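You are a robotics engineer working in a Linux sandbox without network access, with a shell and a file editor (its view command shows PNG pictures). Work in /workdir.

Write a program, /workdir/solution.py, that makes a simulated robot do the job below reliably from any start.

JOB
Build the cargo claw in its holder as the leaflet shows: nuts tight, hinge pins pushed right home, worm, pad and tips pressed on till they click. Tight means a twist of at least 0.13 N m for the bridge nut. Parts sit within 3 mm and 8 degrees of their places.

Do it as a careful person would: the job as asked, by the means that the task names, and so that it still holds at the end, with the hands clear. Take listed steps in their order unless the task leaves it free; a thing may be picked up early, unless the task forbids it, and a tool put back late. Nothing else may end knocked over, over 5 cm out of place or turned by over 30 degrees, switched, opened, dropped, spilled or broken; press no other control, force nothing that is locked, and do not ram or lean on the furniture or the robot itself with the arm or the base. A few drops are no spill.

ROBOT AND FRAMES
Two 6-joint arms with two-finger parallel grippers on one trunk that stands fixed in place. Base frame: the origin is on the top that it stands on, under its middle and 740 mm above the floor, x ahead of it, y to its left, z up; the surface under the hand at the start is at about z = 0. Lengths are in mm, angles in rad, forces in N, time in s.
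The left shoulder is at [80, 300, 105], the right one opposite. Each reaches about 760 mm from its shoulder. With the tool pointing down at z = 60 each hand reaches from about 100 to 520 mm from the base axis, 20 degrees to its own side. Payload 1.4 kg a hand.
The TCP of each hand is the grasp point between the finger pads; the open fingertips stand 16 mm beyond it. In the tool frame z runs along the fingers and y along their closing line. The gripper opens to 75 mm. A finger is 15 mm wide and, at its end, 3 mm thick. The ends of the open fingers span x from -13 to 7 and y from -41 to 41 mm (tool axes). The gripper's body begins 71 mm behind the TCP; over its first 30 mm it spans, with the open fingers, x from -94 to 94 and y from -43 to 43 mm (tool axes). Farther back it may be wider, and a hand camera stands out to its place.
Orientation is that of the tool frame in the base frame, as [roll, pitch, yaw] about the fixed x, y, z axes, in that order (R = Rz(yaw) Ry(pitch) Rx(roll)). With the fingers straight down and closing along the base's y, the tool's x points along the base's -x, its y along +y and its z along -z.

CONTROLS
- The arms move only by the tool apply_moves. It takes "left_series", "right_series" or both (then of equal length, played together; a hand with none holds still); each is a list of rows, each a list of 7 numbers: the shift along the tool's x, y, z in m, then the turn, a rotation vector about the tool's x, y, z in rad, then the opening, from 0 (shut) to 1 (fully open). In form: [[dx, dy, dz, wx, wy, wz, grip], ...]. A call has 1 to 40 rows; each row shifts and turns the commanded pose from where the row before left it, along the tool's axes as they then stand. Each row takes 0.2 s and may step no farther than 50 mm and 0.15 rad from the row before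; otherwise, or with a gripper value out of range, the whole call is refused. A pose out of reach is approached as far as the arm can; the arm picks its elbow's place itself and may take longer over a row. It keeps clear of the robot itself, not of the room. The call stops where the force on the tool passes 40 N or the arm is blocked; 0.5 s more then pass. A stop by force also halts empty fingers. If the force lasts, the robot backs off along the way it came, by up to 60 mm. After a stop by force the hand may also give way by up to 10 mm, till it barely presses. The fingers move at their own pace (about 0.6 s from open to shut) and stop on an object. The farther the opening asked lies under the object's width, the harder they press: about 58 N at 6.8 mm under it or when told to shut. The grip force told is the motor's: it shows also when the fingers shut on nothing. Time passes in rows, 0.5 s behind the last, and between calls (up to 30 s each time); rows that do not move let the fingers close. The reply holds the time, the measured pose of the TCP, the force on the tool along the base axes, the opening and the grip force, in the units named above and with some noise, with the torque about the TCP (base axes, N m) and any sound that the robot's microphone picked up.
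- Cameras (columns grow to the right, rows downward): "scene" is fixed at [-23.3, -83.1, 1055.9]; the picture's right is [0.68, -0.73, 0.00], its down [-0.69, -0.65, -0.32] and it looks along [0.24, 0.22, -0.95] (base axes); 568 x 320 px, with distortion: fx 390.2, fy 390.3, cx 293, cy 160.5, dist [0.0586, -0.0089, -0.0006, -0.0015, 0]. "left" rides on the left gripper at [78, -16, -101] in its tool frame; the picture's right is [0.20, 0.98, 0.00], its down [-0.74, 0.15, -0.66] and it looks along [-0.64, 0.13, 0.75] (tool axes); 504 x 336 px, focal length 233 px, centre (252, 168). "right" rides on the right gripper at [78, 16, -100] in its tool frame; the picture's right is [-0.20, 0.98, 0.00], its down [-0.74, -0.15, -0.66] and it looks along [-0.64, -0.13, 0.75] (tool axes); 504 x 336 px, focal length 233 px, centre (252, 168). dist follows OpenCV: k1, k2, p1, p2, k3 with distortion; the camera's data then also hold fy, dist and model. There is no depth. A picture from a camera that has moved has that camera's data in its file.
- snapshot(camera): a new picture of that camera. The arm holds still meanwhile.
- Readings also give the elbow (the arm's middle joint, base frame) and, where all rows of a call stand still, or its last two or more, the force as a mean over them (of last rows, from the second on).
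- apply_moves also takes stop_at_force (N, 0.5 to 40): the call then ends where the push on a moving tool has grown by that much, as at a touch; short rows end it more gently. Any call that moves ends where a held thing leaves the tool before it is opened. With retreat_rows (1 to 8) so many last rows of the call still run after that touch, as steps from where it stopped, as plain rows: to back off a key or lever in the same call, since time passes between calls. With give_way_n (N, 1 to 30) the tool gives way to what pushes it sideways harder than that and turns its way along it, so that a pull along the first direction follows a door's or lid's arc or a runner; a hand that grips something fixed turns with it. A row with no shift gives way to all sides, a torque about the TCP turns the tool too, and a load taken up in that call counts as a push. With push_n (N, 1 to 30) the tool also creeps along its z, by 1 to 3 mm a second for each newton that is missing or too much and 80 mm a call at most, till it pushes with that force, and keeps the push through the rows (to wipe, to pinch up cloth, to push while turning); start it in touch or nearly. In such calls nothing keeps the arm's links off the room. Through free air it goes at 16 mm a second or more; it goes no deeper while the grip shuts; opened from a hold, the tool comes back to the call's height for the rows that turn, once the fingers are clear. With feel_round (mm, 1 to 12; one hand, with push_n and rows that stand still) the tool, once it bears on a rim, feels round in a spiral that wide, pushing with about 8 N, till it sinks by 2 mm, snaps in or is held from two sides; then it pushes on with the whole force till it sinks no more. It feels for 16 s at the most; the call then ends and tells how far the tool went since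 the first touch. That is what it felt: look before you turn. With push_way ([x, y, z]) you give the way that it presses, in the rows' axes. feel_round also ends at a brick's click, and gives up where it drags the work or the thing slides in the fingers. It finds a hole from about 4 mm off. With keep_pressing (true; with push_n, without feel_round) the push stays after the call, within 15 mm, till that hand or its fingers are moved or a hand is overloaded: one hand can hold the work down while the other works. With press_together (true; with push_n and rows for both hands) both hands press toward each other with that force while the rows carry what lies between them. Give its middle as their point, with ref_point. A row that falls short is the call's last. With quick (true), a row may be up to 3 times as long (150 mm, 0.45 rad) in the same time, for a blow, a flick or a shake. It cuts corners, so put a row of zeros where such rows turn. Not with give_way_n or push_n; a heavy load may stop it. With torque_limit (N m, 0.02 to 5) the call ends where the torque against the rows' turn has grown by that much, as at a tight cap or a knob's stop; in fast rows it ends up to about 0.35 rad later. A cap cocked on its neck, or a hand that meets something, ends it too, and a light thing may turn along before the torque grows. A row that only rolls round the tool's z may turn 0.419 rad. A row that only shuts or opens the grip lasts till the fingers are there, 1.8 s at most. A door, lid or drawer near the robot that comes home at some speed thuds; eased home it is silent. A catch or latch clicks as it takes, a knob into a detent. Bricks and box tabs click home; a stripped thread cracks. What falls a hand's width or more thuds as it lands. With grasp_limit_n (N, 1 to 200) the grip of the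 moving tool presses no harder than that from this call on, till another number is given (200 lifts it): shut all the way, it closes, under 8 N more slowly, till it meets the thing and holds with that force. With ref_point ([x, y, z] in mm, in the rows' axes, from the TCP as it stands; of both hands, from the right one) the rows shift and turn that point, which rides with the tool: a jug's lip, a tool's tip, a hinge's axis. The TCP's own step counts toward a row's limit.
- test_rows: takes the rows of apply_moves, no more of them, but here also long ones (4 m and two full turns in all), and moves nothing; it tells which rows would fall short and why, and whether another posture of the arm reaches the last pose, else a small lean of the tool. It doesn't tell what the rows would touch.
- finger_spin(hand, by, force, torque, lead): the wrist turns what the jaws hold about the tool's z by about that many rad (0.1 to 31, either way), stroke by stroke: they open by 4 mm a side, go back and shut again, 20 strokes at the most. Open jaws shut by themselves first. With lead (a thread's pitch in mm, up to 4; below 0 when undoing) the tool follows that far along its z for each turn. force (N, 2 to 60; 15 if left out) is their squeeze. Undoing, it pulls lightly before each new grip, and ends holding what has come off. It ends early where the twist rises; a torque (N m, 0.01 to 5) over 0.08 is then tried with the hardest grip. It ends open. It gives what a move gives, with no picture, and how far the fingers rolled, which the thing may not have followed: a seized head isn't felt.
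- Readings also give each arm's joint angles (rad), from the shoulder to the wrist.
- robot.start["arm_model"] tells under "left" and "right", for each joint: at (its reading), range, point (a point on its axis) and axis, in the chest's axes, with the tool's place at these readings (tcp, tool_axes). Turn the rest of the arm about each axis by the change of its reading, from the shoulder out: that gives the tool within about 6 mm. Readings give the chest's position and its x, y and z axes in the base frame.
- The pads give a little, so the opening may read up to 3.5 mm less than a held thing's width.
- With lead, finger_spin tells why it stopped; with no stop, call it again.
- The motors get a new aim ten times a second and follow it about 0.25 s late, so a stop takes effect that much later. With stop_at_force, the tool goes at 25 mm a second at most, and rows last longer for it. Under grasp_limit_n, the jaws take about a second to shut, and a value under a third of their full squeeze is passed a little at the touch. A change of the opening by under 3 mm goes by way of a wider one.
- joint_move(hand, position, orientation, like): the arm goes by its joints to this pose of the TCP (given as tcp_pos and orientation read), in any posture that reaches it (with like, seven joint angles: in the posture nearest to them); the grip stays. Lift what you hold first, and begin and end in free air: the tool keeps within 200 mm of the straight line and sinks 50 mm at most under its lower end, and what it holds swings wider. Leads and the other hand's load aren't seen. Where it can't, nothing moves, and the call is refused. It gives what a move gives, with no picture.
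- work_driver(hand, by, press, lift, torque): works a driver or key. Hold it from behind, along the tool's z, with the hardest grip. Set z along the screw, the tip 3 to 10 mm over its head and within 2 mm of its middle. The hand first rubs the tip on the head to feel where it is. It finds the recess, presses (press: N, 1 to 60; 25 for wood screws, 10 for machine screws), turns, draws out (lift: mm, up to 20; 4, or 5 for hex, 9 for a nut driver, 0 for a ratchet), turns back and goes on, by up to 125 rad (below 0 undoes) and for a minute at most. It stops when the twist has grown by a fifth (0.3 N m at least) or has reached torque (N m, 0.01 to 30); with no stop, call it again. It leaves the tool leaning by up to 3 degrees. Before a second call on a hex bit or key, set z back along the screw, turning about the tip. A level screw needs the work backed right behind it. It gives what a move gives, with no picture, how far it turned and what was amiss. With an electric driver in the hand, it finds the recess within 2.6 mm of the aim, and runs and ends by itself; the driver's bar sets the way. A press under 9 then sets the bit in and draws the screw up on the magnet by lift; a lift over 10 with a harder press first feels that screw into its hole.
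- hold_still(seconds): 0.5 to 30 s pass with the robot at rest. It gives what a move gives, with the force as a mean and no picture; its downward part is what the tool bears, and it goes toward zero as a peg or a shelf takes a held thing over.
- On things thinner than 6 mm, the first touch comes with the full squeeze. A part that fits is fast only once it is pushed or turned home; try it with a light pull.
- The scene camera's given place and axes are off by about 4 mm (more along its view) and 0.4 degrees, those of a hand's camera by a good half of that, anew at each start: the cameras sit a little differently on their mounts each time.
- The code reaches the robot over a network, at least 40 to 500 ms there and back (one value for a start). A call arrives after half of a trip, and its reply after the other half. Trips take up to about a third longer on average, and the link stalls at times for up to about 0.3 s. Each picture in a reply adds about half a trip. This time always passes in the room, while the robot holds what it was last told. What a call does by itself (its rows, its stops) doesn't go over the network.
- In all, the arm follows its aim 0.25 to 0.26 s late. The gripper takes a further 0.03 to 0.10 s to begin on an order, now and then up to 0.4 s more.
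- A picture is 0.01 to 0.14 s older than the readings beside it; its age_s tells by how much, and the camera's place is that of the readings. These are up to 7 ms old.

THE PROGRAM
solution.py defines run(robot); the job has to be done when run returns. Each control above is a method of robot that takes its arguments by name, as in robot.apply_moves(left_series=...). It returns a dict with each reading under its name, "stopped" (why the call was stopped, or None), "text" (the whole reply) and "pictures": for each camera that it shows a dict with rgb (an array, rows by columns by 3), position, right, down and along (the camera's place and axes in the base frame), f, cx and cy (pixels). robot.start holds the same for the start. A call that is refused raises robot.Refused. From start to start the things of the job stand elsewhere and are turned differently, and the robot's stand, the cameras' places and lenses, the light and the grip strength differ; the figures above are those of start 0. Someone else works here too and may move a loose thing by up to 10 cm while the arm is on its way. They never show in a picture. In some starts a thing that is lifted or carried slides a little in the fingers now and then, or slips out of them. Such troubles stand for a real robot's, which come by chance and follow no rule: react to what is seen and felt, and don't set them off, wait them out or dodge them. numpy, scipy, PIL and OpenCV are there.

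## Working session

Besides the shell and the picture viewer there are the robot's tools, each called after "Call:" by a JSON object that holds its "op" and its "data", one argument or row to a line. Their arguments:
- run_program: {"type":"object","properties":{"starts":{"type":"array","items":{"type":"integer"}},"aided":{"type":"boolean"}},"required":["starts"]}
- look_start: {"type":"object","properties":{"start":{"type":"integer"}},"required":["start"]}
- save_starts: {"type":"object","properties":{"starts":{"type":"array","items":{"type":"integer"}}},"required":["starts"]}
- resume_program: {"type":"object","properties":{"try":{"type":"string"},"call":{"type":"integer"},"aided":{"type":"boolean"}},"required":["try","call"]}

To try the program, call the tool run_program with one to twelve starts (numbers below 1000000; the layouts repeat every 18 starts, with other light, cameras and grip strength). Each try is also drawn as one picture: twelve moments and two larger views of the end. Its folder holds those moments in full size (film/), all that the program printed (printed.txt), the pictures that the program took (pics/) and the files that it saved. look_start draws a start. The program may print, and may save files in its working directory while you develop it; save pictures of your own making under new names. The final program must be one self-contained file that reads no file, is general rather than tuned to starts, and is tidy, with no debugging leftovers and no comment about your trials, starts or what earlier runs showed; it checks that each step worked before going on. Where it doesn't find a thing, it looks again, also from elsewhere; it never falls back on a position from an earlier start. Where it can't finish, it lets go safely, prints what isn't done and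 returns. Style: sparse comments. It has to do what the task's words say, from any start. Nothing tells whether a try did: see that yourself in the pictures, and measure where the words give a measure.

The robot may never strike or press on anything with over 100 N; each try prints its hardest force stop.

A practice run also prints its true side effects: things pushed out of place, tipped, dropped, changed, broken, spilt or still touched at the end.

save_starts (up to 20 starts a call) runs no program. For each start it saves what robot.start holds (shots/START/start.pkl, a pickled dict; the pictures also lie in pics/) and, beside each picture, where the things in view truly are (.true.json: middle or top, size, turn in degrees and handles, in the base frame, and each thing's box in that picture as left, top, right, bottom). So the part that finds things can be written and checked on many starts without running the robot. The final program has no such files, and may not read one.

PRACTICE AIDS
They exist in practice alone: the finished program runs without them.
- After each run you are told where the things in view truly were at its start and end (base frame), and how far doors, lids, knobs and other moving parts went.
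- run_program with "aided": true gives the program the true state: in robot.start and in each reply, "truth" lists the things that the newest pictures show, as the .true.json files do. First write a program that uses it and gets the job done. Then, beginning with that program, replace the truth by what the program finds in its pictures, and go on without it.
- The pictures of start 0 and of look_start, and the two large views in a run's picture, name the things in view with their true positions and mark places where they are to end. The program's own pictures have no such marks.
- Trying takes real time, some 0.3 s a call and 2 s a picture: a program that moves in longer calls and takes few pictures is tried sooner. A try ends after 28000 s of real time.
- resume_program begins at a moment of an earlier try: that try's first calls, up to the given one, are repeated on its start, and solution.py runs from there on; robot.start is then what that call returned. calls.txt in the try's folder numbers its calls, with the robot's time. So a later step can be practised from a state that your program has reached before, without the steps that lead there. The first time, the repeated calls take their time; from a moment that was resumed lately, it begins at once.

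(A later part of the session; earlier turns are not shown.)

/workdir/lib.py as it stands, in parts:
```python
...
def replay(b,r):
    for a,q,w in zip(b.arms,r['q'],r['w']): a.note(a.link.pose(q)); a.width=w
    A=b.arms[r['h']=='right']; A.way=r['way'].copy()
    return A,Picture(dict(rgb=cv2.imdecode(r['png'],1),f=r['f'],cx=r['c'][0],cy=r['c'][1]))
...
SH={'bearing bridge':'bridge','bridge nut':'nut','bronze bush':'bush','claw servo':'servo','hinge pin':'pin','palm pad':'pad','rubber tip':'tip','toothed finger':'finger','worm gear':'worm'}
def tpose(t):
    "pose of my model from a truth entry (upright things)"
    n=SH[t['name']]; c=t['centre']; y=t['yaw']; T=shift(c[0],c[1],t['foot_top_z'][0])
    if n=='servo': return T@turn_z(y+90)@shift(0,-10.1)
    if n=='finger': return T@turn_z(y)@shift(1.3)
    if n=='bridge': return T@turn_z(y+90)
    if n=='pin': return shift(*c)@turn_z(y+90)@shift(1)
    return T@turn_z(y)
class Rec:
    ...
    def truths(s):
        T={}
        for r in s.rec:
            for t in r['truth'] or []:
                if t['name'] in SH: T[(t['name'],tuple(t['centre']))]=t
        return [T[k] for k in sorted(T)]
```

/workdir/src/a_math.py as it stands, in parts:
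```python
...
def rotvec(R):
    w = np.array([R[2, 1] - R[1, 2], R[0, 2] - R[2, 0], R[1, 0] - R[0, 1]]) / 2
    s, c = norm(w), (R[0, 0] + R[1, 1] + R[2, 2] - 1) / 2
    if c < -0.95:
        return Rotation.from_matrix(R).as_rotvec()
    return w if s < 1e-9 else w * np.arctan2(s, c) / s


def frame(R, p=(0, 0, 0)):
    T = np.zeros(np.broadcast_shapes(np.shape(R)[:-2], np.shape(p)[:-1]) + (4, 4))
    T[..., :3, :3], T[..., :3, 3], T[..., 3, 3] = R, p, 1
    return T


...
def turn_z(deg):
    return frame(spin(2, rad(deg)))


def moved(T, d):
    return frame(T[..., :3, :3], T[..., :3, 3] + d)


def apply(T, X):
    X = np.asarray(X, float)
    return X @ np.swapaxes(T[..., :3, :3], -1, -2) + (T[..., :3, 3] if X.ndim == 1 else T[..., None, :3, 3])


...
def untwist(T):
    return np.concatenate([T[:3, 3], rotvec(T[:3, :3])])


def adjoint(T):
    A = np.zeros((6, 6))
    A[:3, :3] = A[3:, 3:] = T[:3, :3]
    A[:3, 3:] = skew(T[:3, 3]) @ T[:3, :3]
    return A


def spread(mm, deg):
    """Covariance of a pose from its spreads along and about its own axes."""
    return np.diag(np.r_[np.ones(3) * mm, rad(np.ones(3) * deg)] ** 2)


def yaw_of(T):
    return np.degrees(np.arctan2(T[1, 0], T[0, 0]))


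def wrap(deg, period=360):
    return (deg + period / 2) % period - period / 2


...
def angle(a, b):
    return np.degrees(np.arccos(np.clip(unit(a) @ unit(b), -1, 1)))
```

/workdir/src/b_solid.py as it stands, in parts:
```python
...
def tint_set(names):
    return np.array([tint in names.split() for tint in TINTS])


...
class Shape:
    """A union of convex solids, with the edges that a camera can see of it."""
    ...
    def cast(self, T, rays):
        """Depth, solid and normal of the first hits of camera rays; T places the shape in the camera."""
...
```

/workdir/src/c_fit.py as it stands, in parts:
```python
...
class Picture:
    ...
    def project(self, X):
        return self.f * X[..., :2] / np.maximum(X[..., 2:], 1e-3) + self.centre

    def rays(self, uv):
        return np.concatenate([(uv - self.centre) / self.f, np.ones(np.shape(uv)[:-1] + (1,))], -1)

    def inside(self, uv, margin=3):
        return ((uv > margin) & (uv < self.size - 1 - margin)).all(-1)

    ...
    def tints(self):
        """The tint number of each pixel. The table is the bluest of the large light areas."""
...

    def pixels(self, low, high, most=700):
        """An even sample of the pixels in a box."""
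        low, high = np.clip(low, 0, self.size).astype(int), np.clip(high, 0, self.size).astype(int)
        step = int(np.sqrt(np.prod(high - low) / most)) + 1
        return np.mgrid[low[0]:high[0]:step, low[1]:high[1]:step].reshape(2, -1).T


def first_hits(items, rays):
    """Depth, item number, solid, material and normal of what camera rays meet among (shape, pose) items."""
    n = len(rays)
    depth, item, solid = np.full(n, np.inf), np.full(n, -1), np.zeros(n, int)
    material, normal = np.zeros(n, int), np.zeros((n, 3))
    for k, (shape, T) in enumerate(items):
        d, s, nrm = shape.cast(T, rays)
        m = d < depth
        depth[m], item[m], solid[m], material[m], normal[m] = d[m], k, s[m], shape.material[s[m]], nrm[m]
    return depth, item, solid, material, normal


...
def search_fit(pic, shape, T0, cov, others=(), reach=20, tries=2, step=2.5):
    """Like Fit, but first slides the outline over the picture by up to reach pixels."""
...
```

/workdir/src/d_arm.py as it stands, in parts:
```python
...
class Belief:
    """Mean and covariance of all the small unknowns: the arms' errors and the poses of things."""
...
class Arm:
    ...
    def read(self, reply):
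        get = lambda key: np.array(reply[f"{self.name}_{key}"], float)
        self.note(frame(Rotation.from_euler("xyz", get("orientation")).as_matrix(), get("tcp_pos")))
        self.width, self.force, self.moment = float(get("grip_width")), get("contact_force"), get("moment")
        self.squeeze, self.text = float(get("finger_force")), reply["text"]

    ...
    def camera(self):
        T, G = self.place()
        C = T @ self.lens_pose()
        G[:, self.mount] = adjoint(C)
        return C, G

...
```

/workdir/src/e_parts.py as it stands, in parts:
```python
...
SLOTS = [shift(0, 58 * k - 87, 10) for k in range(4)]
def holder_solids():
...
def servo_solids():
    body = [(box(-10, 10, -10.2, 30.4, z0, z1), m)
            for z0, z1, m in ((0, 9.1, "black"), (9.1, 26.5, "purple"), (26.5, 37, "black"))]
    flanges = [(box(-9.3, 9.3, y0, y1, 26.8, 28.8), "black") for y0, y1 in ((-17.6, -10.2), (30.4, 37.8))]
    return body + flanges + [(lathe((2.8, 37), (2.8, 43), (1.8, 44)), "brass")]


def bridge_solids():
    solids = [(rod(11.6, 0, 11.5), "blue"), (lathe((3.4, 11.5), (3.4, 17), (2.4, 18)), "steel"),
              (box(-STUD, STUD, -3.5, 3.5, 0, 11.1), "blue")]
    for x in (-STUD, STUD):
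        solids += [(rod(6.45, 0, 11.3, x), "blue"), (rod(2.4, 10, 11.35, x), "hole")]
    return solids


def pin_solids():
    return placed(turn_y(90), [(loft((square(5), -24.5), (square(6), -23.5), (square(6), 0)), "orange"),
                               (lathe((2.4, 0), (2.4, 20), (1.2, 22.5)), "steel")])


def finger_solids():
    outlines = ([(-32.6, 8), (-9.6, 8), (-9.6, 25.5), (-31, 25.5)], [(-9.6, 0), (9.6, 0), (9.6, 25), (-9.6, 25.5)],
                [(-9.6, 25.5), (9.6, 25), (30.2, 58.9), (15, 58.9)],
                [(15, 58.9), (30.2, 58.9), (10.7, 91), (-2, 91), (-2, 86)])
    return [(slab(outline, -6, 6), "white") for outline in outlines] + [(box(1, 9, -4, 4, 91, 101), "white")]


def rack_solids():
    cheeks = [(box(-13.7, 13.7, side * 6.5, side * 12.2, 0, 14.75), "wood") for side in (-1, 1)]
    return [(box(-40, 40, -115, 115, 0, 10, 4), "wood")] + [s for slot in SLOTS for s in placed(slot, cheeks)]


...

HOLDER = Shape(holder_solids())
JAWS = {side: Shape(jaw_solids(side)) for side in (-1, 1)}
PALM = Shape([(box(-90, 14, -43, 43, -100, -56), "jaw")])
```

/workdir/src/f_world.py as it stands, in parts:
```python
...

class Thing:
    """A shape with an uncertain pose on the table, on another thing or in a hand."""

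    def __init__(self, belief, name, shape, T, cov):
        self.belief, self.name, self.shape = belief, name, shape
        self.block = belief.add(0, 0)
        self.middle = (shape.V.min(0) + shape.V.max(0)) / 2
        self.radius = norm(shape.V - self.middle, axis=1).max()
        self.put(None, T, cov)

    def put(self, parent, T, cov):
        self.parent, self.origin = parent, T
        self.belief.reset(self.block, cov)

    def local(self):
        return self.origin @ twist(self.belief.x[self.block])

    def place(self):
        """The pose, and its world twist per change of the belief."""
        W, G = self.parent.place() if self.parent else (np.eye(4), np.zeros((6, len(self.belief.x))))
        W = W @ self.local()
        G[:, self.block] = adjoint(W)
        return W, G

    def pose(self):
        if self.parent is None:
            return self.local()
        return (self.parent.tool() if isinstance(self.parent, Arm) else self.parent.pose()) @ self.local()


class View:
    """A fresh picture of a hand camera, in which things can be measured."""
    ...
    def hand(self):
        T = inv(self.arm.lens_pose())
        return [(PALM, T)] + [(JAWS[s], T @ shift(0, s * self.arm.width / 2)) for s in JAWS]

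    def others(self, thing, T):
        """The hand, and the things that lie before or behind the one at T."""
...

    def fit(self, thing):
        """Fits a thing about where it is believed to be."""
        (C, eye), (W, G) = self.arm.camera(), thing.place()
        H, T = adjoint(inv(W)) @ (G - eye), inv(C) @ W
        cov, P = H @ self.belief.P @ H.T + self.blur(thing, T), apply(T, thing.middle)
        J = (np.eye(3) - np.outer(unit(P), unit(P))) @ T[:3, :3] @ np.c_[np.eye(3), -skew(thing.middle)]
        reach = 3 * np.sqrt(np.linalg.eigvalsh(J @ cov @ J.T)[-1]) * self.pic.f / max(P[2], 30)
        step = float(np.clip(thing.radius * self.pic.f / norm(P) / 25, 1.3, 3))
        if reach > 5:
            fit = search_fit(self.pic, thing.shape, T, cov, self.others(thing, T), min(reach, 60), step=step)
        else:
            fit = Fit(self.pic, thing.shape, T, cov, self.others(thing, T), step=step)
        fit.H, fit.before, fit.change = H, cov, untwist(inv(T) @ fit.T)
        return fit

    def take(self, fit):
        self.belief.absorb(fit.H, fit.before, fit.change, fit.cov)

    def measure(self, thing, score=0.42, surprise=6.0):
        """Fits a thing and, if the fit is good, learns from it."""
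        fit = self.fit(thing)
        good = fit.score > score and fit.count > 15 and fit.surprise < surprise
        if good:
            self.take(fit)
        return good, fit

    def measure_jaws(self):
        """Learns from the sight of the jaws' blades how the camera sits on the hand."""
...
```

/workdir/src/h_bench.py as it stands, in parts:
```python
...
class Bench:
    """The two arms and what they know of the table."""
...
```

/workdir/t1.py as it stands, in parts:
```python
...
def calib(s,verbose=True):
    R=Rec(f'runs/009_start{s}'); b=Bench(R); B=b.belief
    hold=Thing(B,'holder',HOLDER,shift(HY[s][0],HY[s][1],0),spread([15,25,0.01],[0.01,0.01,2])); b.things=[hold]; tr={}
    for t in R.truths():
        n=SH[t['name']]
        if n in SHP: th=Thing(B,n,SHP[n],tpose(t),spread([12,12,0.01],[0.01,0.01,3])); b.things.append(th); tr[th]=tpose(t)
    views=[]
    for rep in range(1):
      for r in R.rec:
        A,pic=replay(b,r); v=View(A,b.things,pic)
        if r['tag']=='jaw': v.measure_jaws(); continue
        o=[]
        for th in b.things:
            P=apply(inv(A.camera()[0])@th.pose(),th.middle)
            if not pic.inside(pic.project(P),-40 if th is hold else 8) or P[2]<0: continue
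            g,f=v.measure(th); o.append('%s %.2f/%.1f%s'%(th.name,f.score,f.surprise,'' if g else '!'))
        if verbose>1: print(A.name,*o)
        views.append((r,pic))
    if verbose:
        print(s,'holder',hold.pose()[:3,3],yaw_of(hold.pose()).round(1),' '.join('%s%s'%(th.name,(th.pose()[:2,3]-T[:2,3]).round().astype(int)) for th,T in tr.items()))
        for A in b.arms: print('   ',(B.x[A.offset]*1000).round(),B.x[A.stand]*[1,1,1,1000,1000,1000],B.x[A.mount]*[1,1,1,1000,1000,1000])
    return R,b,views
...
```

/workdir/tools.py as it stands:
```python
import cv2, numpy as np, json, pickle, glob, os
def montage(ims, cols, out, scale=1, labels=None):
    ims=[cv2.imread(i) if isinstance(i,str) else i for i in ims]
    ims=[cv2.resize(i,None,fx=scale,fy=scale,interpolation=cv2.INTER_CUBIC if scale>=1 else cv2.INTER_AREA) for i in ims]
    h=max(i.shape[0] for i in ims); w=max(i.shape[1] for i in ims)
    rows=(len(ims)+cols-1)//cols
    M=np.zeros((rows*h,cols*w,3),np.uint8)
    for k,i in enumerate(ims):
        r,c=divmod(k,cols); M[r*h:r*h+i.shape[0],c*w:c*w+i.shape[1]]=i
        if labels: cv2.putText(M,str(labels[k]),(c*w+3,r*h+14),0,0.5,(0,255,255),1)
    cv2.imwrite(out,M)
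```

View /workdir/v/a.png

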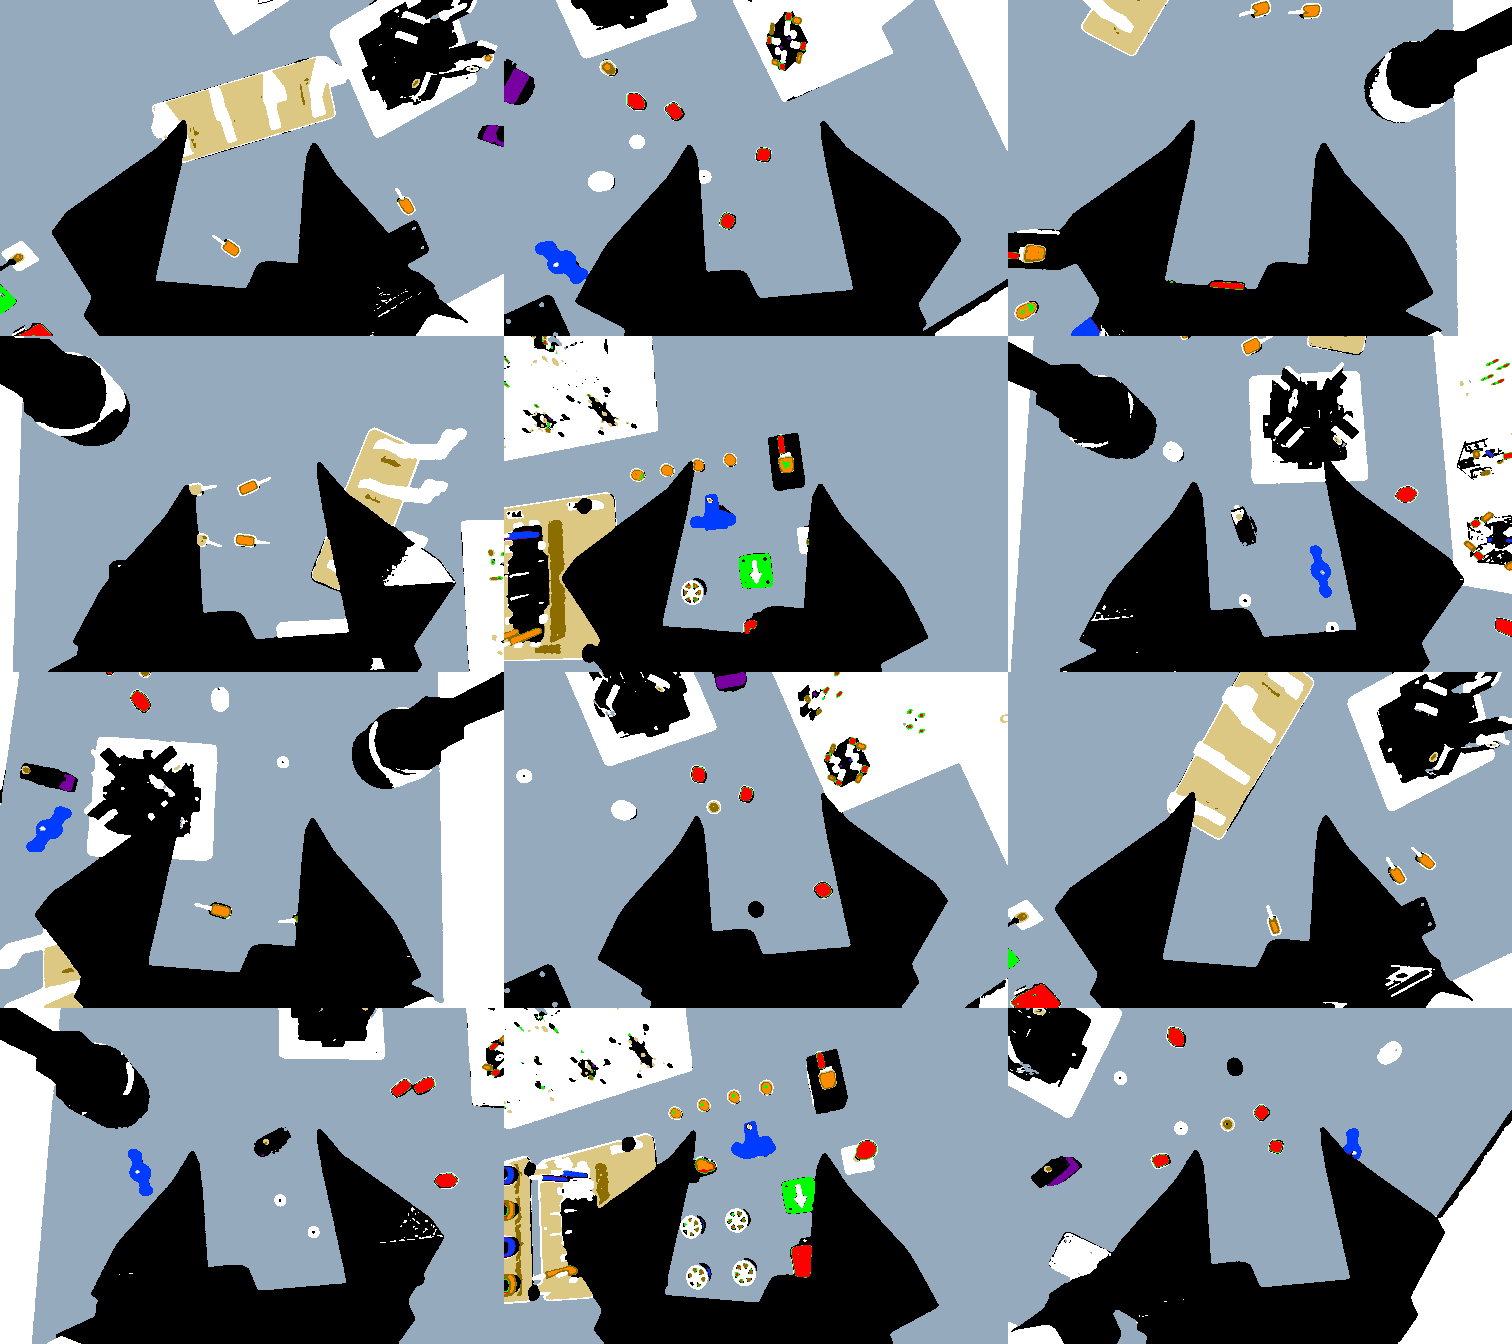

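```bash
cd /workdir && python3 - <<'E'
p='src/c_fit.py'; s=open(p).read()
a=s.index('    def pixels(self'); b=s.index('def first_hits')
s=s[:a]+'''    def window(self, X, most=900):
        """An even grid of pixels over some points and their surroundings."""
        uv = self.project(X)
        rim = 4 + 0.1 * np.ptp(uv, axis=0).max()
        low, high = (np.clip(end, 0, self.size).astype(int) for end in (uv.min(0) - rim, uv.max(0) + rim + 1))
        step = int(np.sqrt(np.prod(high - low) / most)) + 1
        return np.moveaxis(np.mgrid[low[0]:high[0]:step, low[1]:high[1]:step], 0, -1)


def grown(mask, by):
    """A mask widened by so many pixels, or narrowed if by is below zero."""
    change = cv2.dilate if by > 0 else cv2.erode
    return change(mask.astype(np.uint8), np.ones((2 * abs(by) + 1,) * 2, np.uint8)) > 0


'''+s[b:]
open(p,'w').write(s)

p='src/e_parts.py'; s=open(p).read()
s=s.replace("HOLDER = Shape(holder_solids())\n","")
s+='''

class Kind:
    """A sort of thing: its shape, its leading tints, the turns that leave it the same, and how it can lie."""

    def __init__(self, name, solids, key, turns, count=1, rests=(), headings=range(0, 360, 20)):
        self.name, self.shape, self.key, self.count = name, Shape(solids), tint_set(key), count
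        self.turns, self.round = np.array(turns), len(turns) > 4
        self.middle = (self.shape.V.min(0) + self.shape.V.max(0)) / 2
        self.radius = norm(self.shape.V - self.middle, axis=1).max()
        self.rests = []
        for rest in (np.eye(4), *rests):
            rest = moved(rest, -UP * apply(rest, self.shape.V)[:, 2].min())
            alike = sum(angle(rest[2, :3], turn[:3, :3] @ rest[2, :3]) < 1 for turn in turns)
            self.rests += [turn_z(heading) @ rest for heading in headings if heading < 360 / alike]


def folds(n, turn=turn_z):
    return [turn(360 * k / n) for k in range(n)]


HOLDER = Kind("holder", holder_solids(), "dark", folds(1), headings=range(-40, 41, 10))
RACK = Kind("rack", rack_solids(), "wood brass", folds(2), headings=range(0, 180, 10))
SERVO = Kind("servo", servo_solids(), "dark purple", folds(1))
WORM = Kind("worm", WORM_SOLIDS, "light", folds(24))
BUSH = Kind("bush", BUSH_SOLIDS, "brass", folds(24))
BRIDGE = Kind("bridge", bridge_solids(), "blue", folds(2))
NUT = Kind("nut", NUT_SOLIDS, "light", folds(24), 2)
PAD = Kind("pad", PAD_SOLIDS, "dark", folds(24))
FINGER = Kind("finger", finger_solids(), "light", folds(1), 4, headings=())
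PIN = Kind("pin", pin_solids(), "orange", folds(4, turn_x), 4)
TIP = Kind("tip", TIP_SOLIDS, "red", folds(4), 4)
PARTS = [SERVO, WORM, BUSH, BRIDGE, NUT, PAD, FINGER, PIN, TIP]
'''
for n in ('WORM','BUSH','NUT','PAD','TIP'): s=s.replace('\n%s = [('%n,'\n%s_SOLIDS = [('%n)
open(p,'w').write(s)

p='src/f_world.py'; s=open(p).read()
s=s.replace('''    def __init__(self, belief, name, shape, T, cov):
        self.belief, self.name, self.shape = belief, name, shape
        self.block = belief.add(0, 0)
        self.middle = (shape.V.min(0) + shape.V.max(0)) / 2
        self.radius = norm(shape.V - self.middle, axis=1).max()
        self.put(None, T, cov)
''','''    def __init__(self, belief, kind, T, cov):
        self.belief, self.kind, self.block = belief, kind, belief.add(0, 0)
        self.shape, self.middle, self.radius = kind.shape, kind.middle, kind.radius
        self.put(None, T, cov)
''').replace('''class Thing:
    """A shape with''','''def lying(kind, T, mm, deg, sink=0.01):
    """Covariance of a thing that rests at T and is unsure in its place and heading alone."""
    A = adjoint(frame(T[:3, :3].T))
    return A @ spread([mm, mm, sink], [0.01, 0.01, 0.01 if kind.round and abs(T[2, 2]) > 0.9 else deg]) @ A.T


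class Thing:
    """A shape with''')
s=s.replace('''        fit.H, fit.before, fit.change = H, cov, untwist(inv(T) @ fit.T)
''','''        fit.H, fit.before, fit.change = H, cov, untwist(inv(T) @ fit.T)
        fit.shown, fit.tinted = self.likeness(thing.kind, fit.T, self.others(thing, fit.T))[:2]
''').replace('''        good = fit.score > score and fit.count > 15 and fit.surprise < surprise
        if good:
            self.take(fit)
        return good, fit
''','''        fit.good = fit.score > score and fit.count > 15 and fit.surprise < surprise and fit.tinted > 0.5
        if fit.good:
            self.take(fit)
        return fit
''')
s+='''
    def sees(self, thing, margin=0):
        P = apply(inv(self.arm.camera()[0]) @ thing.pose(), thing.middle)
        return 40 < P[2] and norm(P) < 560 and self.pic.inside(self.pic.project(P), -margin * thing.radius * self.pic.f / P[2])

    def covered(self):
        """The pixels that the hand and the known things account for."""
        eye, mask = inv(self.arm.camera()[0]), np.zeros(self.pic.rgb.shape[:2], np.uint8)
        for shape, T in self.hand() + [(thing.shape, eye @ thing.pose()) for thing in self.things]:
            for V, _ in shape.solids:
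                P = apply(T, V)
                if P[:, 2].min() > 20:
                    cv2.fillConvexPoly(mask, cv2.convexHull(np.round(self.pic.project(P)).astype(np.int32)), 1)
        return grown(mask, 2)

    def likeness(self, kind, T, others=(), covered=None):
        """How much of a thing at T is in sight, how much of that has its tints, how much of its surroundings
        is table, and the middle of its leading tints."""
        P = apply(T, kind.shape.V)
        grid = self.pic.window(P)
        if grid.size < 18 or P[:, 2].min() < 20:
            return 0, 0, 0, None
        rays, (u, v) = self.pic.rays(grid.reshape(-1, 2)), np.moveaxis(grid, -1, 0)
        depth, solid, _ = kind.shape.cast(T, rays)
        body, material = np.isfinite(depth).reshape(u.shape), kind.shape.material[solid].reshape(u.shape)
        plain = (first_hits(others, rays)[0] >= depth).reshape(u.shape) if covered is None else ~covered[v, u]
        tint, core, ring = self.pic.tints[v, u], grown(body, -1) & plain, grown(body, 3) & ~grown(body, 1) & plain
        leading = body & plain & (SHOWS[material] & kind.key).any(-1) & ~SHOWS[material, 0]
        if not core.any() or not leading.any():
            return 0, 0, 0, None
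        shown = (body & plain).sum() / body.sum() * self.pic.inside(self.pic.project(P), 0).mean()
        return shown, SHOWS[material, tint][core].mean(), (tint[ring] == 0).sum() / (ring.sum() + 1), grid[leading].mean(0)

    def ground(self, uv, height):
        """The point at some height that a pixel shows."""
        C = self.arm.camera()[0]
        ray = C[:3, :3] @ self.pic.rays(np.asarray(uv, float))
        return C[:3, 3] + ray * (height - C[2, 3]) / min(ray[2], -0.05)

    def patches(self, kind, covered):
        """Middles of the unexplained patches that have a kind's tints and about its size."""
        mask = grown(grown(kind.key[self.pic.tints] & ~covered, -1), 1)
        _, _, boxes, middles = cv2.connectedComponentsWithStats(mask.astype(np.uint8))
        eye = self.arm.camera()[0][:3, 3]
        for (_, _, width, height, area), uv in zip(boxes[1:], middles[1:]):
            spot = self.ground(uv, 10)
            scale = norm(spot - eye) / self.pic.f / norm(self.pic.rays(uv))
            if norm(spot - eye) < min(520, 2 * eye[2]) and spot[0] > -40 and area > 15:
                if 0.3 < np.sqrt(area) * scale / kind.radius and max(width, height) * scale / kind.radius < 3.6:
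                    yield uv

    def guesses(self, kind, uv, covered):
        """The best fits of a kind, in any of its ways of lying, to the patch at uv."""
        C, rough = self.arm.camera()[0], []
        for rest in kind.rests:
            middle = apply(rest, kind.middle)
            W = moved(rest, self.ground(uv, middle[2]) - middle)
            for last in (False, False, True)[kind in PARTS:]:
                shown, tinted, clean, at = self.likeness(kind, inv(C) @ W, covered=covered)
                if at is not None and not last:
                    W = moved(W, self.ground(uv, middle[2]) - self.ground(at, middle[2]))
            rough.append((tinted * clean * (shown > 0.4), W))
        for rating, W in sorted(rough, key=lambda pair: -pair[0])[:3]:
            if rating > 0.35:
                probe, T = Thing(Belief(), kind, W, 0), inv(C) @ W
                cov = lying(kind, W, 3 + kind.radius / 8, 10, 2) + spread(0.1, 1)
                fit = search_fit(self.pic, kind.shape, T, cov, self.others(probe, T), 5 + kind.radius / 8, step=self.spacing(probe, T))
                shown, tinted, clean, _ = self.likeness(kind, fit.T, covered=covered)
                if shown > 0.5 and fit.count > 18 and fit.score > 0.5 and tinted * clean > 0.5:
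                    found, middle = C @ fit.T, apply(W, kind.middle)
                    turn = rot(UP * rotvec(found[:3, :3] @ W[:3, :3].T)) @ W[:3, :3]
                    spot = self.ground(self.pic.project(apply(fit.T, kind.middle)), middle[2])
                    yield fit.score * tinted * clean, kind, frame(turn, spot - turn @ kind.middle)

    def adopt(self, kind, W, cov):
        """Adds a thing at W if the picture bears it out."""
        thing = Thing(self.belief, kind, W, cov)
        if self.measure(thing, 0.5, 4.5).good:
            self.things[:] = [old for old in self.things if old.parent or old.kind is not kind or old.gap(thing) > 1.2 * kind.radius / 2]
            self.things.append(thing)

    def discover(self, kinds):
        covered = self.covered()
        found = [guess for kind in kinds for uv in self.patches(kind, covered) for guess in self.guesses(kind, uv, covered)]
        taken = []
        for _, kind, W in sorted(found, key=lambda guess: -guess[0]):
            spot = apply(W, kind.middle)
            if all(norm(spot - other) > 0.7 * radius for other, radius in taken):
                taken.append((spot, kind.radius))
                self.adopt(kind, W, lying(kind, W, 12, 4))

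    def discover_fingers(self, rack):
        for slot in SLOTS:
            poses = rack.pose() @ slot @ RACK.turns
            probes = [Thing(self.belief, FINGER, W, lying(FINGER, W, 1.5, 1.5, 0.2) + spread(0.01, 1)) for W in poses
                      if not any(old.kind is FINGER and norm(old.pose()[:3, 3] - W[:3, 3]) < 20 for old in self.things)]
            fits = [(self.fit(probe), probe) for probe in probes if self.sees(probe)]
            fit, probe = max(fits, key=lambda pair: pair[0].score * pair[0].tinted, default=(None, None))
            if fit and fit.shown > 0.6 and fit.score > 0.5 and fit.tinted > 0.7:
                self.take(fit)
                self.things.append(probe)

    def study(self):
        """Measures the known things in sight, forgets loose ones that are gone, and adds new ones."""
        for thing in sorted(self.things, key=lambda thing: -thing.radius):
            if thing.parent is None and self.sees(thing, thing.kind not in PARTS):
                fit = self.measure(thing)
                if thing.kind in PARTS and not fit.good and fit.shown > 0.75:
                    self.things.remove(thing)
        for kind in (HOLDER, RACK):
            if not any(thing.kind is kind for thing in self.things):
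                self.discover([kind])
        for rack in [thing for thing in self.things if thing.kind is RACK]:
            self.discover_fingers(rack)
        self.discover(PARTS)
'''
s=s.replace('''        step = float(np.clip(thing.radius * self.pic.f / norm(P) / 25, 1.3, 3))
''','''        step = self.spacing(thing, T)
''').replace('''    def fit(self, thing):''','''    def spacing(self, thing, T):
        return float(np.clip(thing.radius * self.pic.f / norm(apply(T, thing.middle)) / 25, 1.3, 3))

    def fit(self, thing):''').replace('''    def pose(self):
        if self.parent is None:''','''    def centre(self):
        return apply(self.pose(), self.middle)

    def gap(self, other):
        return norm(self.centre() - other.centre())

    def pose(self):
        if self.parent is None:''').replace("1.2 * kind.radius / 2","0.6 * kind.radius")
open(p,'w').write(s)
E
cat > t2.py <<'E'
from lib import *
for s in (0,1,3,4,8,11):
    R=Rec(f'runs/009_start{s}'); b=Bench(R); TR=R.truths(); t0=time.time(); hist=[]
    for r in R.rec:
        A,pic=replay(b,r); v=View(A,b.things,pic)
        if r['tag']=='jaw': v.measure_jaws(); continue
        old=list(b.things); v.study(); hist.append(''.join('+'+t.kind.name for t in b.things if t not in old)+''.join('-'+t.kind.name for t in old if t not in b.things))
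    o=[]; left=list(TR)
    for th in b.things:
        m=[t for t in TR if SH[t['name']]==th.kind.name and norm(tpose(t)[:3,3]-th.pose()[:3,3])<25]
        if m:
            left=[t for t in left if t is not m[0]]; e=tpose(m[0])[:3,3]-th.pose()[:3,3]; dy=0 if th.kind.round else wrap(yaw_of(tpose(m[0]))-yaw_of(th.pose()),360/len(th.kind.turns) if th.kind is not PIN else 360)
            if norm(e)>4 or abs(dy)>4: o.append('%s e%.0f y%.0f'%(th.kind.name,norm(e),dy))
        else: o.append('%s@%s/%.0f'%(th.kind.name,th.pose()[:2,3].round().astype(int),yaw_of(th.pose())))
    print(s,'%.1fs'%(time.time()-t0),' | '.join(hist),'\n   ',*o,'MISSED',[(SH[t['name']],t['centre']) for t in left],len(b.belief.x))
E
python3 t2.py
```

```text
0 4.0s +holder+tip+tip+bush+nut+worm+pin+servo |  | +rack+finger+finger+finger+finger | +pin+pin+pad+worm | +pin | +bridge+nut+tip+tip |  
    holder@[326 133]/0 rack@[370 354]/167 pad@[224 978]/0 worm@[296 917]/-0 tip@[ 328 -218]/36 MISSED [('pad', [247.0, -314.0, 8.0])] 252
1 6.9s +pin+servo | +pin | +worm | +worm+pad+worm | +worm | +rack+finger+finger+finger+finger-pin | +pin+pin | +holder+bridge+tip+worm+tip+tip+pin | +pad+tip | +bush+nut+nut+worm+worm 
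    servo@[451 238]/96 pin e5 y0 worm@[304 473]/0 worm@[302 405]/-0 pad@[453 778]/-0 worm@[232 406]/-0 worm@[232 473]/-0 rack@[ 376 -140]/157 finger e6 y-1 finger e4 y-1 pin e5 y-1 holder@[ 327 -366]/1 tip e9 y-1 worm e6 y0 tip e5 y-1 tip e5 y-4 pad e7 y0 tip e7 y-1 bush e4 y0 nut e4 y0 nut e6 y0 worm@[ 237 -634]/0 worm@[ 208 -563]/-0 MISSED [('servo', [103.0, -516.0, 22.0])] 294
3 4.9s +holder+rack+finger | +tip+pin+worm | +finger+finger+finger+pin+pin-finger |  | +pin+worm | +tip | +servo | +bush+nut+nut+bridge+tip+servo+worm+nut-servo 
    holder@[275 -22]/-0 rack@[350 201]/165 tip e10 y1 pin e11 y-0 worm e12 y0 finger e13 y0 finger e12 y0 finger e13 y0 pin e12 y2 pin e10 y-1 pin e22 y1 worm@[185 736]/0 tip e9 y1 bush e8 y0 nut e8 y0 nut e8 y0 bridge e7 y-0 tip e8 y0 servo e6 y0 worm@[ 291 -300]/0 nut@[ 464 -247]/0 MISSED [('pad', [252.0, -322.0, 8.0]), ('finger', [329.0, 129.0, 61.0])] 402
4 3.9s +holder+bridge+worm+tip+nut+servo |  | +rack+finger+finger+finger+finger+pin+pin+pin+tip | +pin+pin |  | +bush+tip | +nut | +pad+tip+tip 
    holder@[325  84]/-0 rack@[398 343]/6 tip@[351 740]/36 pin@[390 906]/73 tip@[ 450 -271]/99 MISSED [] 240
8 3.5s +holder+worm+tip+servo+tip |  | +rack+finger+finger+finger+pin+pin | +worm | +tip | +tip+bush+tip-servo | +nut+bridge+servo+worm | +pad+nut+worm 
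    holder@[327 132]/-0 rack@[417 359]/31 worm@[301 919]/0 tip@[216 797]/89 tip@[ 485 -132]/49 tip@[ 372 -228]/70 worm@[ 242 -160]/0 pad e4 y0 worm@[ 291 -207]/-0 MISSED [('pin', [145.0, 281.0, 6.0]), ('pin', [180.0, 429.0, 6.0]), ('finger', [459.0, 284.0, 61.0])] 318
11 6.5s +rack+finger+pin+pin+pin | +finger+pin+pin-pin | +pin+pin-pin-pin-pin | +pin+worm+worm | +worm+worm | +nut+pin+tip+pad-pin | +servo | +pad+bush+bridge+nut+worm+tip+tip+tip+worm |  
    rack@[363 218]/5 finger e24 y177 finger@[367 129]/3 pin e18 y-4 pin e16 y-7 pin@[382 755]/65 worm@[294 772]/0 worm@[295 707]/0 worm@[214 797]/-0 worm@[223 728]/0 nut e4 y0 pin e20 y-1 tip e4 y-0 pad@[ 188 -170]/0 servo e7 y-0 worm e4 y0 worm@[ 313 -282]/0 MISSED [('pin', [111.0, 140.0, 6.0]), ('finger', [379.0, 97.0, 61.0]), ('finger', [380.0, 213.0, 61.0]), ('finger', [380.0, 271.0, 61.0])] 636
```

```bash
cd /workdir && python3 - <<'E'
p='src/f_world.py'; s=open(p).read()
a=s.index('    def guesses('); b=s.index('    def discover_fingers')
s=s[:a]+'''    def doubt(self, W):
        """Covariance of the camera's pose, as it shows in a thing at W."""
        H = adjoint(inv(W)) @ self.arm.camera()[1]
        return H @ self.belief.P @ H.T

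    def guesses(self, kind, uv, covered):
        """The best fits of a kind, in any of its ways of lying, to the patch at uv."""
        C, rough = self.arm.camera()[0], []
        for rest in kind.rests:
            middle = apply(rest, kind.middle)
            W = moved(rest, self.ground(uv, middle[2]) - middle)
            for last in (False, False, True)[kind in PARTS:]:
                shown, tinted, clean, at = self.likeness(kind, inv(C) @ W, covered=covered)
                if at is not None and not last:
                    W = moved(W, self.ground(uv, middle[2]) - self.ground(at, middle[2]))
            rough.append((tinted * clean * (shown > 0.4), W))
        for rating, W in sorted(rough, key=lambda pair: -pair[0])[:3]:
            if rating > 0.3:
                probe, T = Thing(Belief(), kind, W, 0), inv(C) @ W
                cov = lying(kind, W, 3 + kind.radius / 6, 10, 1) + self.doubt(W)
                fit = search_fit(self.pic, kind.shape, T, cov, self.others(probe, T), 5 + kind.radius / 6, step=self.spacing(probe, T))
                shown, tinted, clean, _ = self.likeness(kind, fit.T, covered=covered)
                if shown > 0.6 and fit.count > 18 and fit.score > 0.55 and tinted * clean > 0.55:
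                    found, middle = C @ fit.T, apply(W, kind.middle)
                    turn = rot(UP * rotvec(found[:3, :3] @ W[:3, :3].T)) @ W[:3, :3]
                    spot = self.ground(self.pic.project(apply(fit.T, kind.middle)), middle[2])
                    self.last = (shown, fit.score, tinted, clean); DBG.append((kind.name, spot, self.last))
                    yield fit.score * tinted * clean, kind, frame(turn, spot - turn @ kind.middle)

    def adopt(self, kind, W):
        """Adds a thing at W if the picture bears it out."""
        thing = Thing(self.belief, kind, W, lying(kind, W, 15, 5))
        if self.measure(thing, 0.55, 4.5).good:
            self.things[:] = [old for old in self.things if old.parent or old.gap(thing) > 0.5 * min(kind.radius, old.radius)]
            self.things.append(thing)

    def discover(self, kinds):
        covered, eye = self.covered(), inv(self.arm.camera()[0])
        found = [guess for kind in kinds for uv in self.patches(kind, covered) for guess in self.guesses(kind, uv, covered)]
        taken = []
        for _, kind, W in sorted(found, key=lambda guess: -guess[0]):
            P = apply(eye @ W, kind.middle)
            if all(rad(angle(P, other)) > 0.8 * radius / norm(other) for other, radius in taken):
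                taken.append((P, kind.radius))
                self.adopt(kind, W)

'''+s[b:]
s=s.replace('''            if thing.parent is None and self.sees(thing, thing.kind not in PARTS):
''','''            if thing.parent is None and self.sees(thing, thing.kind not in PARTS) and (thing.kind not in PARTS or self.sure()):
''').replace('''        for rack in [thing for thing in self.things if thing.kind is RACK]:
            self.discover_fingers(rack)
        self.discover(PARTS)
''','''        if self.sure():
            for rack in [thing for thing in self.things if thing.kind is RACK]:
                self.discover_fingers(rack)
            self.discover(PARTS)

    def sure(self):
        """Whether the camera's tilt is known well enough to tell small things apart by their places."""
        return np.trace(self.doubt(np.eye(4))[3:5, 3:5]) < rad(1.2) ** 2
''')
open(p,'w').write(s)
E
echo "DBG=[]" >> lib.py
sed -i "s/^    print(s,'%.1fs'/    for n,p,l in DBG: ALL.setdefault((n,any(SH[t['name']]==n and norm(np.subtract(t['centre'],p))<16 for t in TR) or n in ('holder','rack')),[]).append(l)\n    DBG.clear()\n&/; s/^from lib import \*/&\nALL={}/" t2.py; cat >> t2.py <<'E'
for k,l in sorted(ALL.items()):
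    l=np.array(l); print(k,len(l),'score',np.percentile(l[:,1],(0,50,100)),'tinted',np.percentile(l[:,2],(0,50,100)),'clean',np.percentile(l[:,3],(0,50,100)),'all',np.percentile(l[:,1:].prod(1),(0,50,100)))
E
python3 t2.py
```

```text
0 3.9s +holder+tip+tip+bush+nut+worm+pin+servo |  | +rack+finger+finger+finger+finger | +pin+pin | +pin | +nut+bridge+tip+tip |  
    holder@[326 133]/0 rack@[370 354]/167 tip@[ 327 -218]/36 MISSED [('pad', [247.0, -314.0, 8.0])] 222
1 3.7s  |  |  |  |  | +rack | +finger+finger+pin+pin | +holder+finger+worm+tip+bridge+tip+pin+tip | +pad+tip | +bush+nut+nut 
    rack@[ 379 -142]/156 holder@[ 327 -367]/-0 tip e4 y-1 MISSED [('servo', [103.0, -516.0, 22.0]), ('pin', [146.0, -108.0, 6.0]), ('finger', [366.0, -168.0, 61.0])] 270
3 4.6s +holder | +pin+worm | +rack+finger+finger+finger+pin+pin |  | +pin | +tip+tip+servo |  | +bush+nut+bridge+tip 
    holder@[276 -17]/0 rack@[352 214]/165 MISSED [('nut', [293.0, -287.0, 7.0]), ('pad', [252.0, -322.0, 8.0]), ('finger', [329.0, 129.0, 61.0])] 282
4 4.0s +holder+bridge+worm+tip+nut+servo |  | +rack+finger+finger+finger+finger+pin+pin+pin+tip | +pin |  | +bush+tip | +nut | +pad+tip+tip 
    holder@[325  84]/-0 rack@[398 343]/6 tip@[351 740]/36 tip@[ 450 -271]/10 MISSED [] 228
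8 3.6s +holder+worm+servo+tip+tip |  | +rack+finger+finger+finger+pin+pin |  |  | +tip+bush+tip-servo | +nut+bridge+servo | +pad+nut 
    holder@[327 132]/-0 rack@[417 359]/31 tip@[ 485 -132]/49 tip@[ 372 -228]/70 pad e4 y0 MISSED [('pin', [145.0, 281.0, 6.0]), ('pin', [180.0, 429.0, 6.0]), ('finger', [459.0, 284.0, 61.0])] 276
11 4.5s +rack+finger+finger+finger+pin+pin | +holder+finger+pin-finger | +finger | +pin+worm | +worm | +nut+tip | +servo | +pad+bush+nut+worm+tip+tip+tip | +bridge 
    rack@[373 186]/-0 finger e6 y0 finger e7 y0 pin e9 y-1 pin e7 y-1 holder@[321 -66]/1 finger e7 y0 pin e7 y-0 finger e7 y0 pin@[388 749]/58 worm@[295 706]/0 worm@[225 776]/0 servo e4 y-0 MISSED [('pin', [111.0, 140.0, 6.0])] 276
('bridge', True) 14 score [0.76 0.8  0.83] tinted [0.91 0.94 0.98] clean [0.99 0.99 0.99] all [0.69 0.76 0.79]
('bush', True) 6 score [0.86 0.86 0.87] tinted [0.7  0.97 0.99] clean [0.9  0.97 0.99] all [0.6  0.79 0.83]
('holder', True) 18 score [0.67 0.75 0.77] tinted [0.82 0.84 0.91] clean [0.94 0.98 0.99] all [0.57 0.62 0.63]
('nut', True) 11 score [0.77 0.84 0.88] tinted [0.87 0.91 0.96] clean [0.99 0.99 0.99] all [0.71 0.76 0.83]
('pad', True) 4 score [0.79 0.82 0.84] tinted [1. 1. 1.] clean [0.99 0.99 0.99] all [0.79 0.81 0.83]
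('pin', False) 16 score [0.55 0.57 0.79] tinted [0.79 1.   1.  ] clean [0.76 0.96 0.97] all [0.43 0.53 0.73]
('pin', True) 28 score [0.69 0.76 0.81] tinted [0.83 0.95 1.  ] clean [0.8  0.99 0.99] all [0.49 0.68 0.81]
('rack', True) 12 score [0.6  0.63 0.7 ] tinted [0.61 0.67 0.71] clean [0.94 0.96 0.99] all [0.38 0.41 0.47]
('servo', True) 18 score [0.63 0.71 0.82] tinted [0.59 0.87 0.95] clean [0.99 0.99 0.99] all [0.39 0.62 0.76]
('tip', False) 14 score [0.61 0.68 0.77] tinted [1. 1. 1.] clean [0.58 0.88 0.99] all [0.38 0.59 0.75]
('tip', True) 56 score [0.58 0.75 0.84] tinted [0.99 1.   1.  ] clean [0.68 0.87 0.99] all [0.41 0.65 0.83]
('worm', False) 7 score [0.56 0.58 0.63] tinted [0.61 0.74 0.8 ] clean [0.72 0.99 0.99] all [0.33 0.39 0.45]
('worm', True) 6 score [0.74 0.76 0.79] tinted [1. 1. 1.] clean [0.99 0.99 0.99] all [0.73 0.75 0.78]
```

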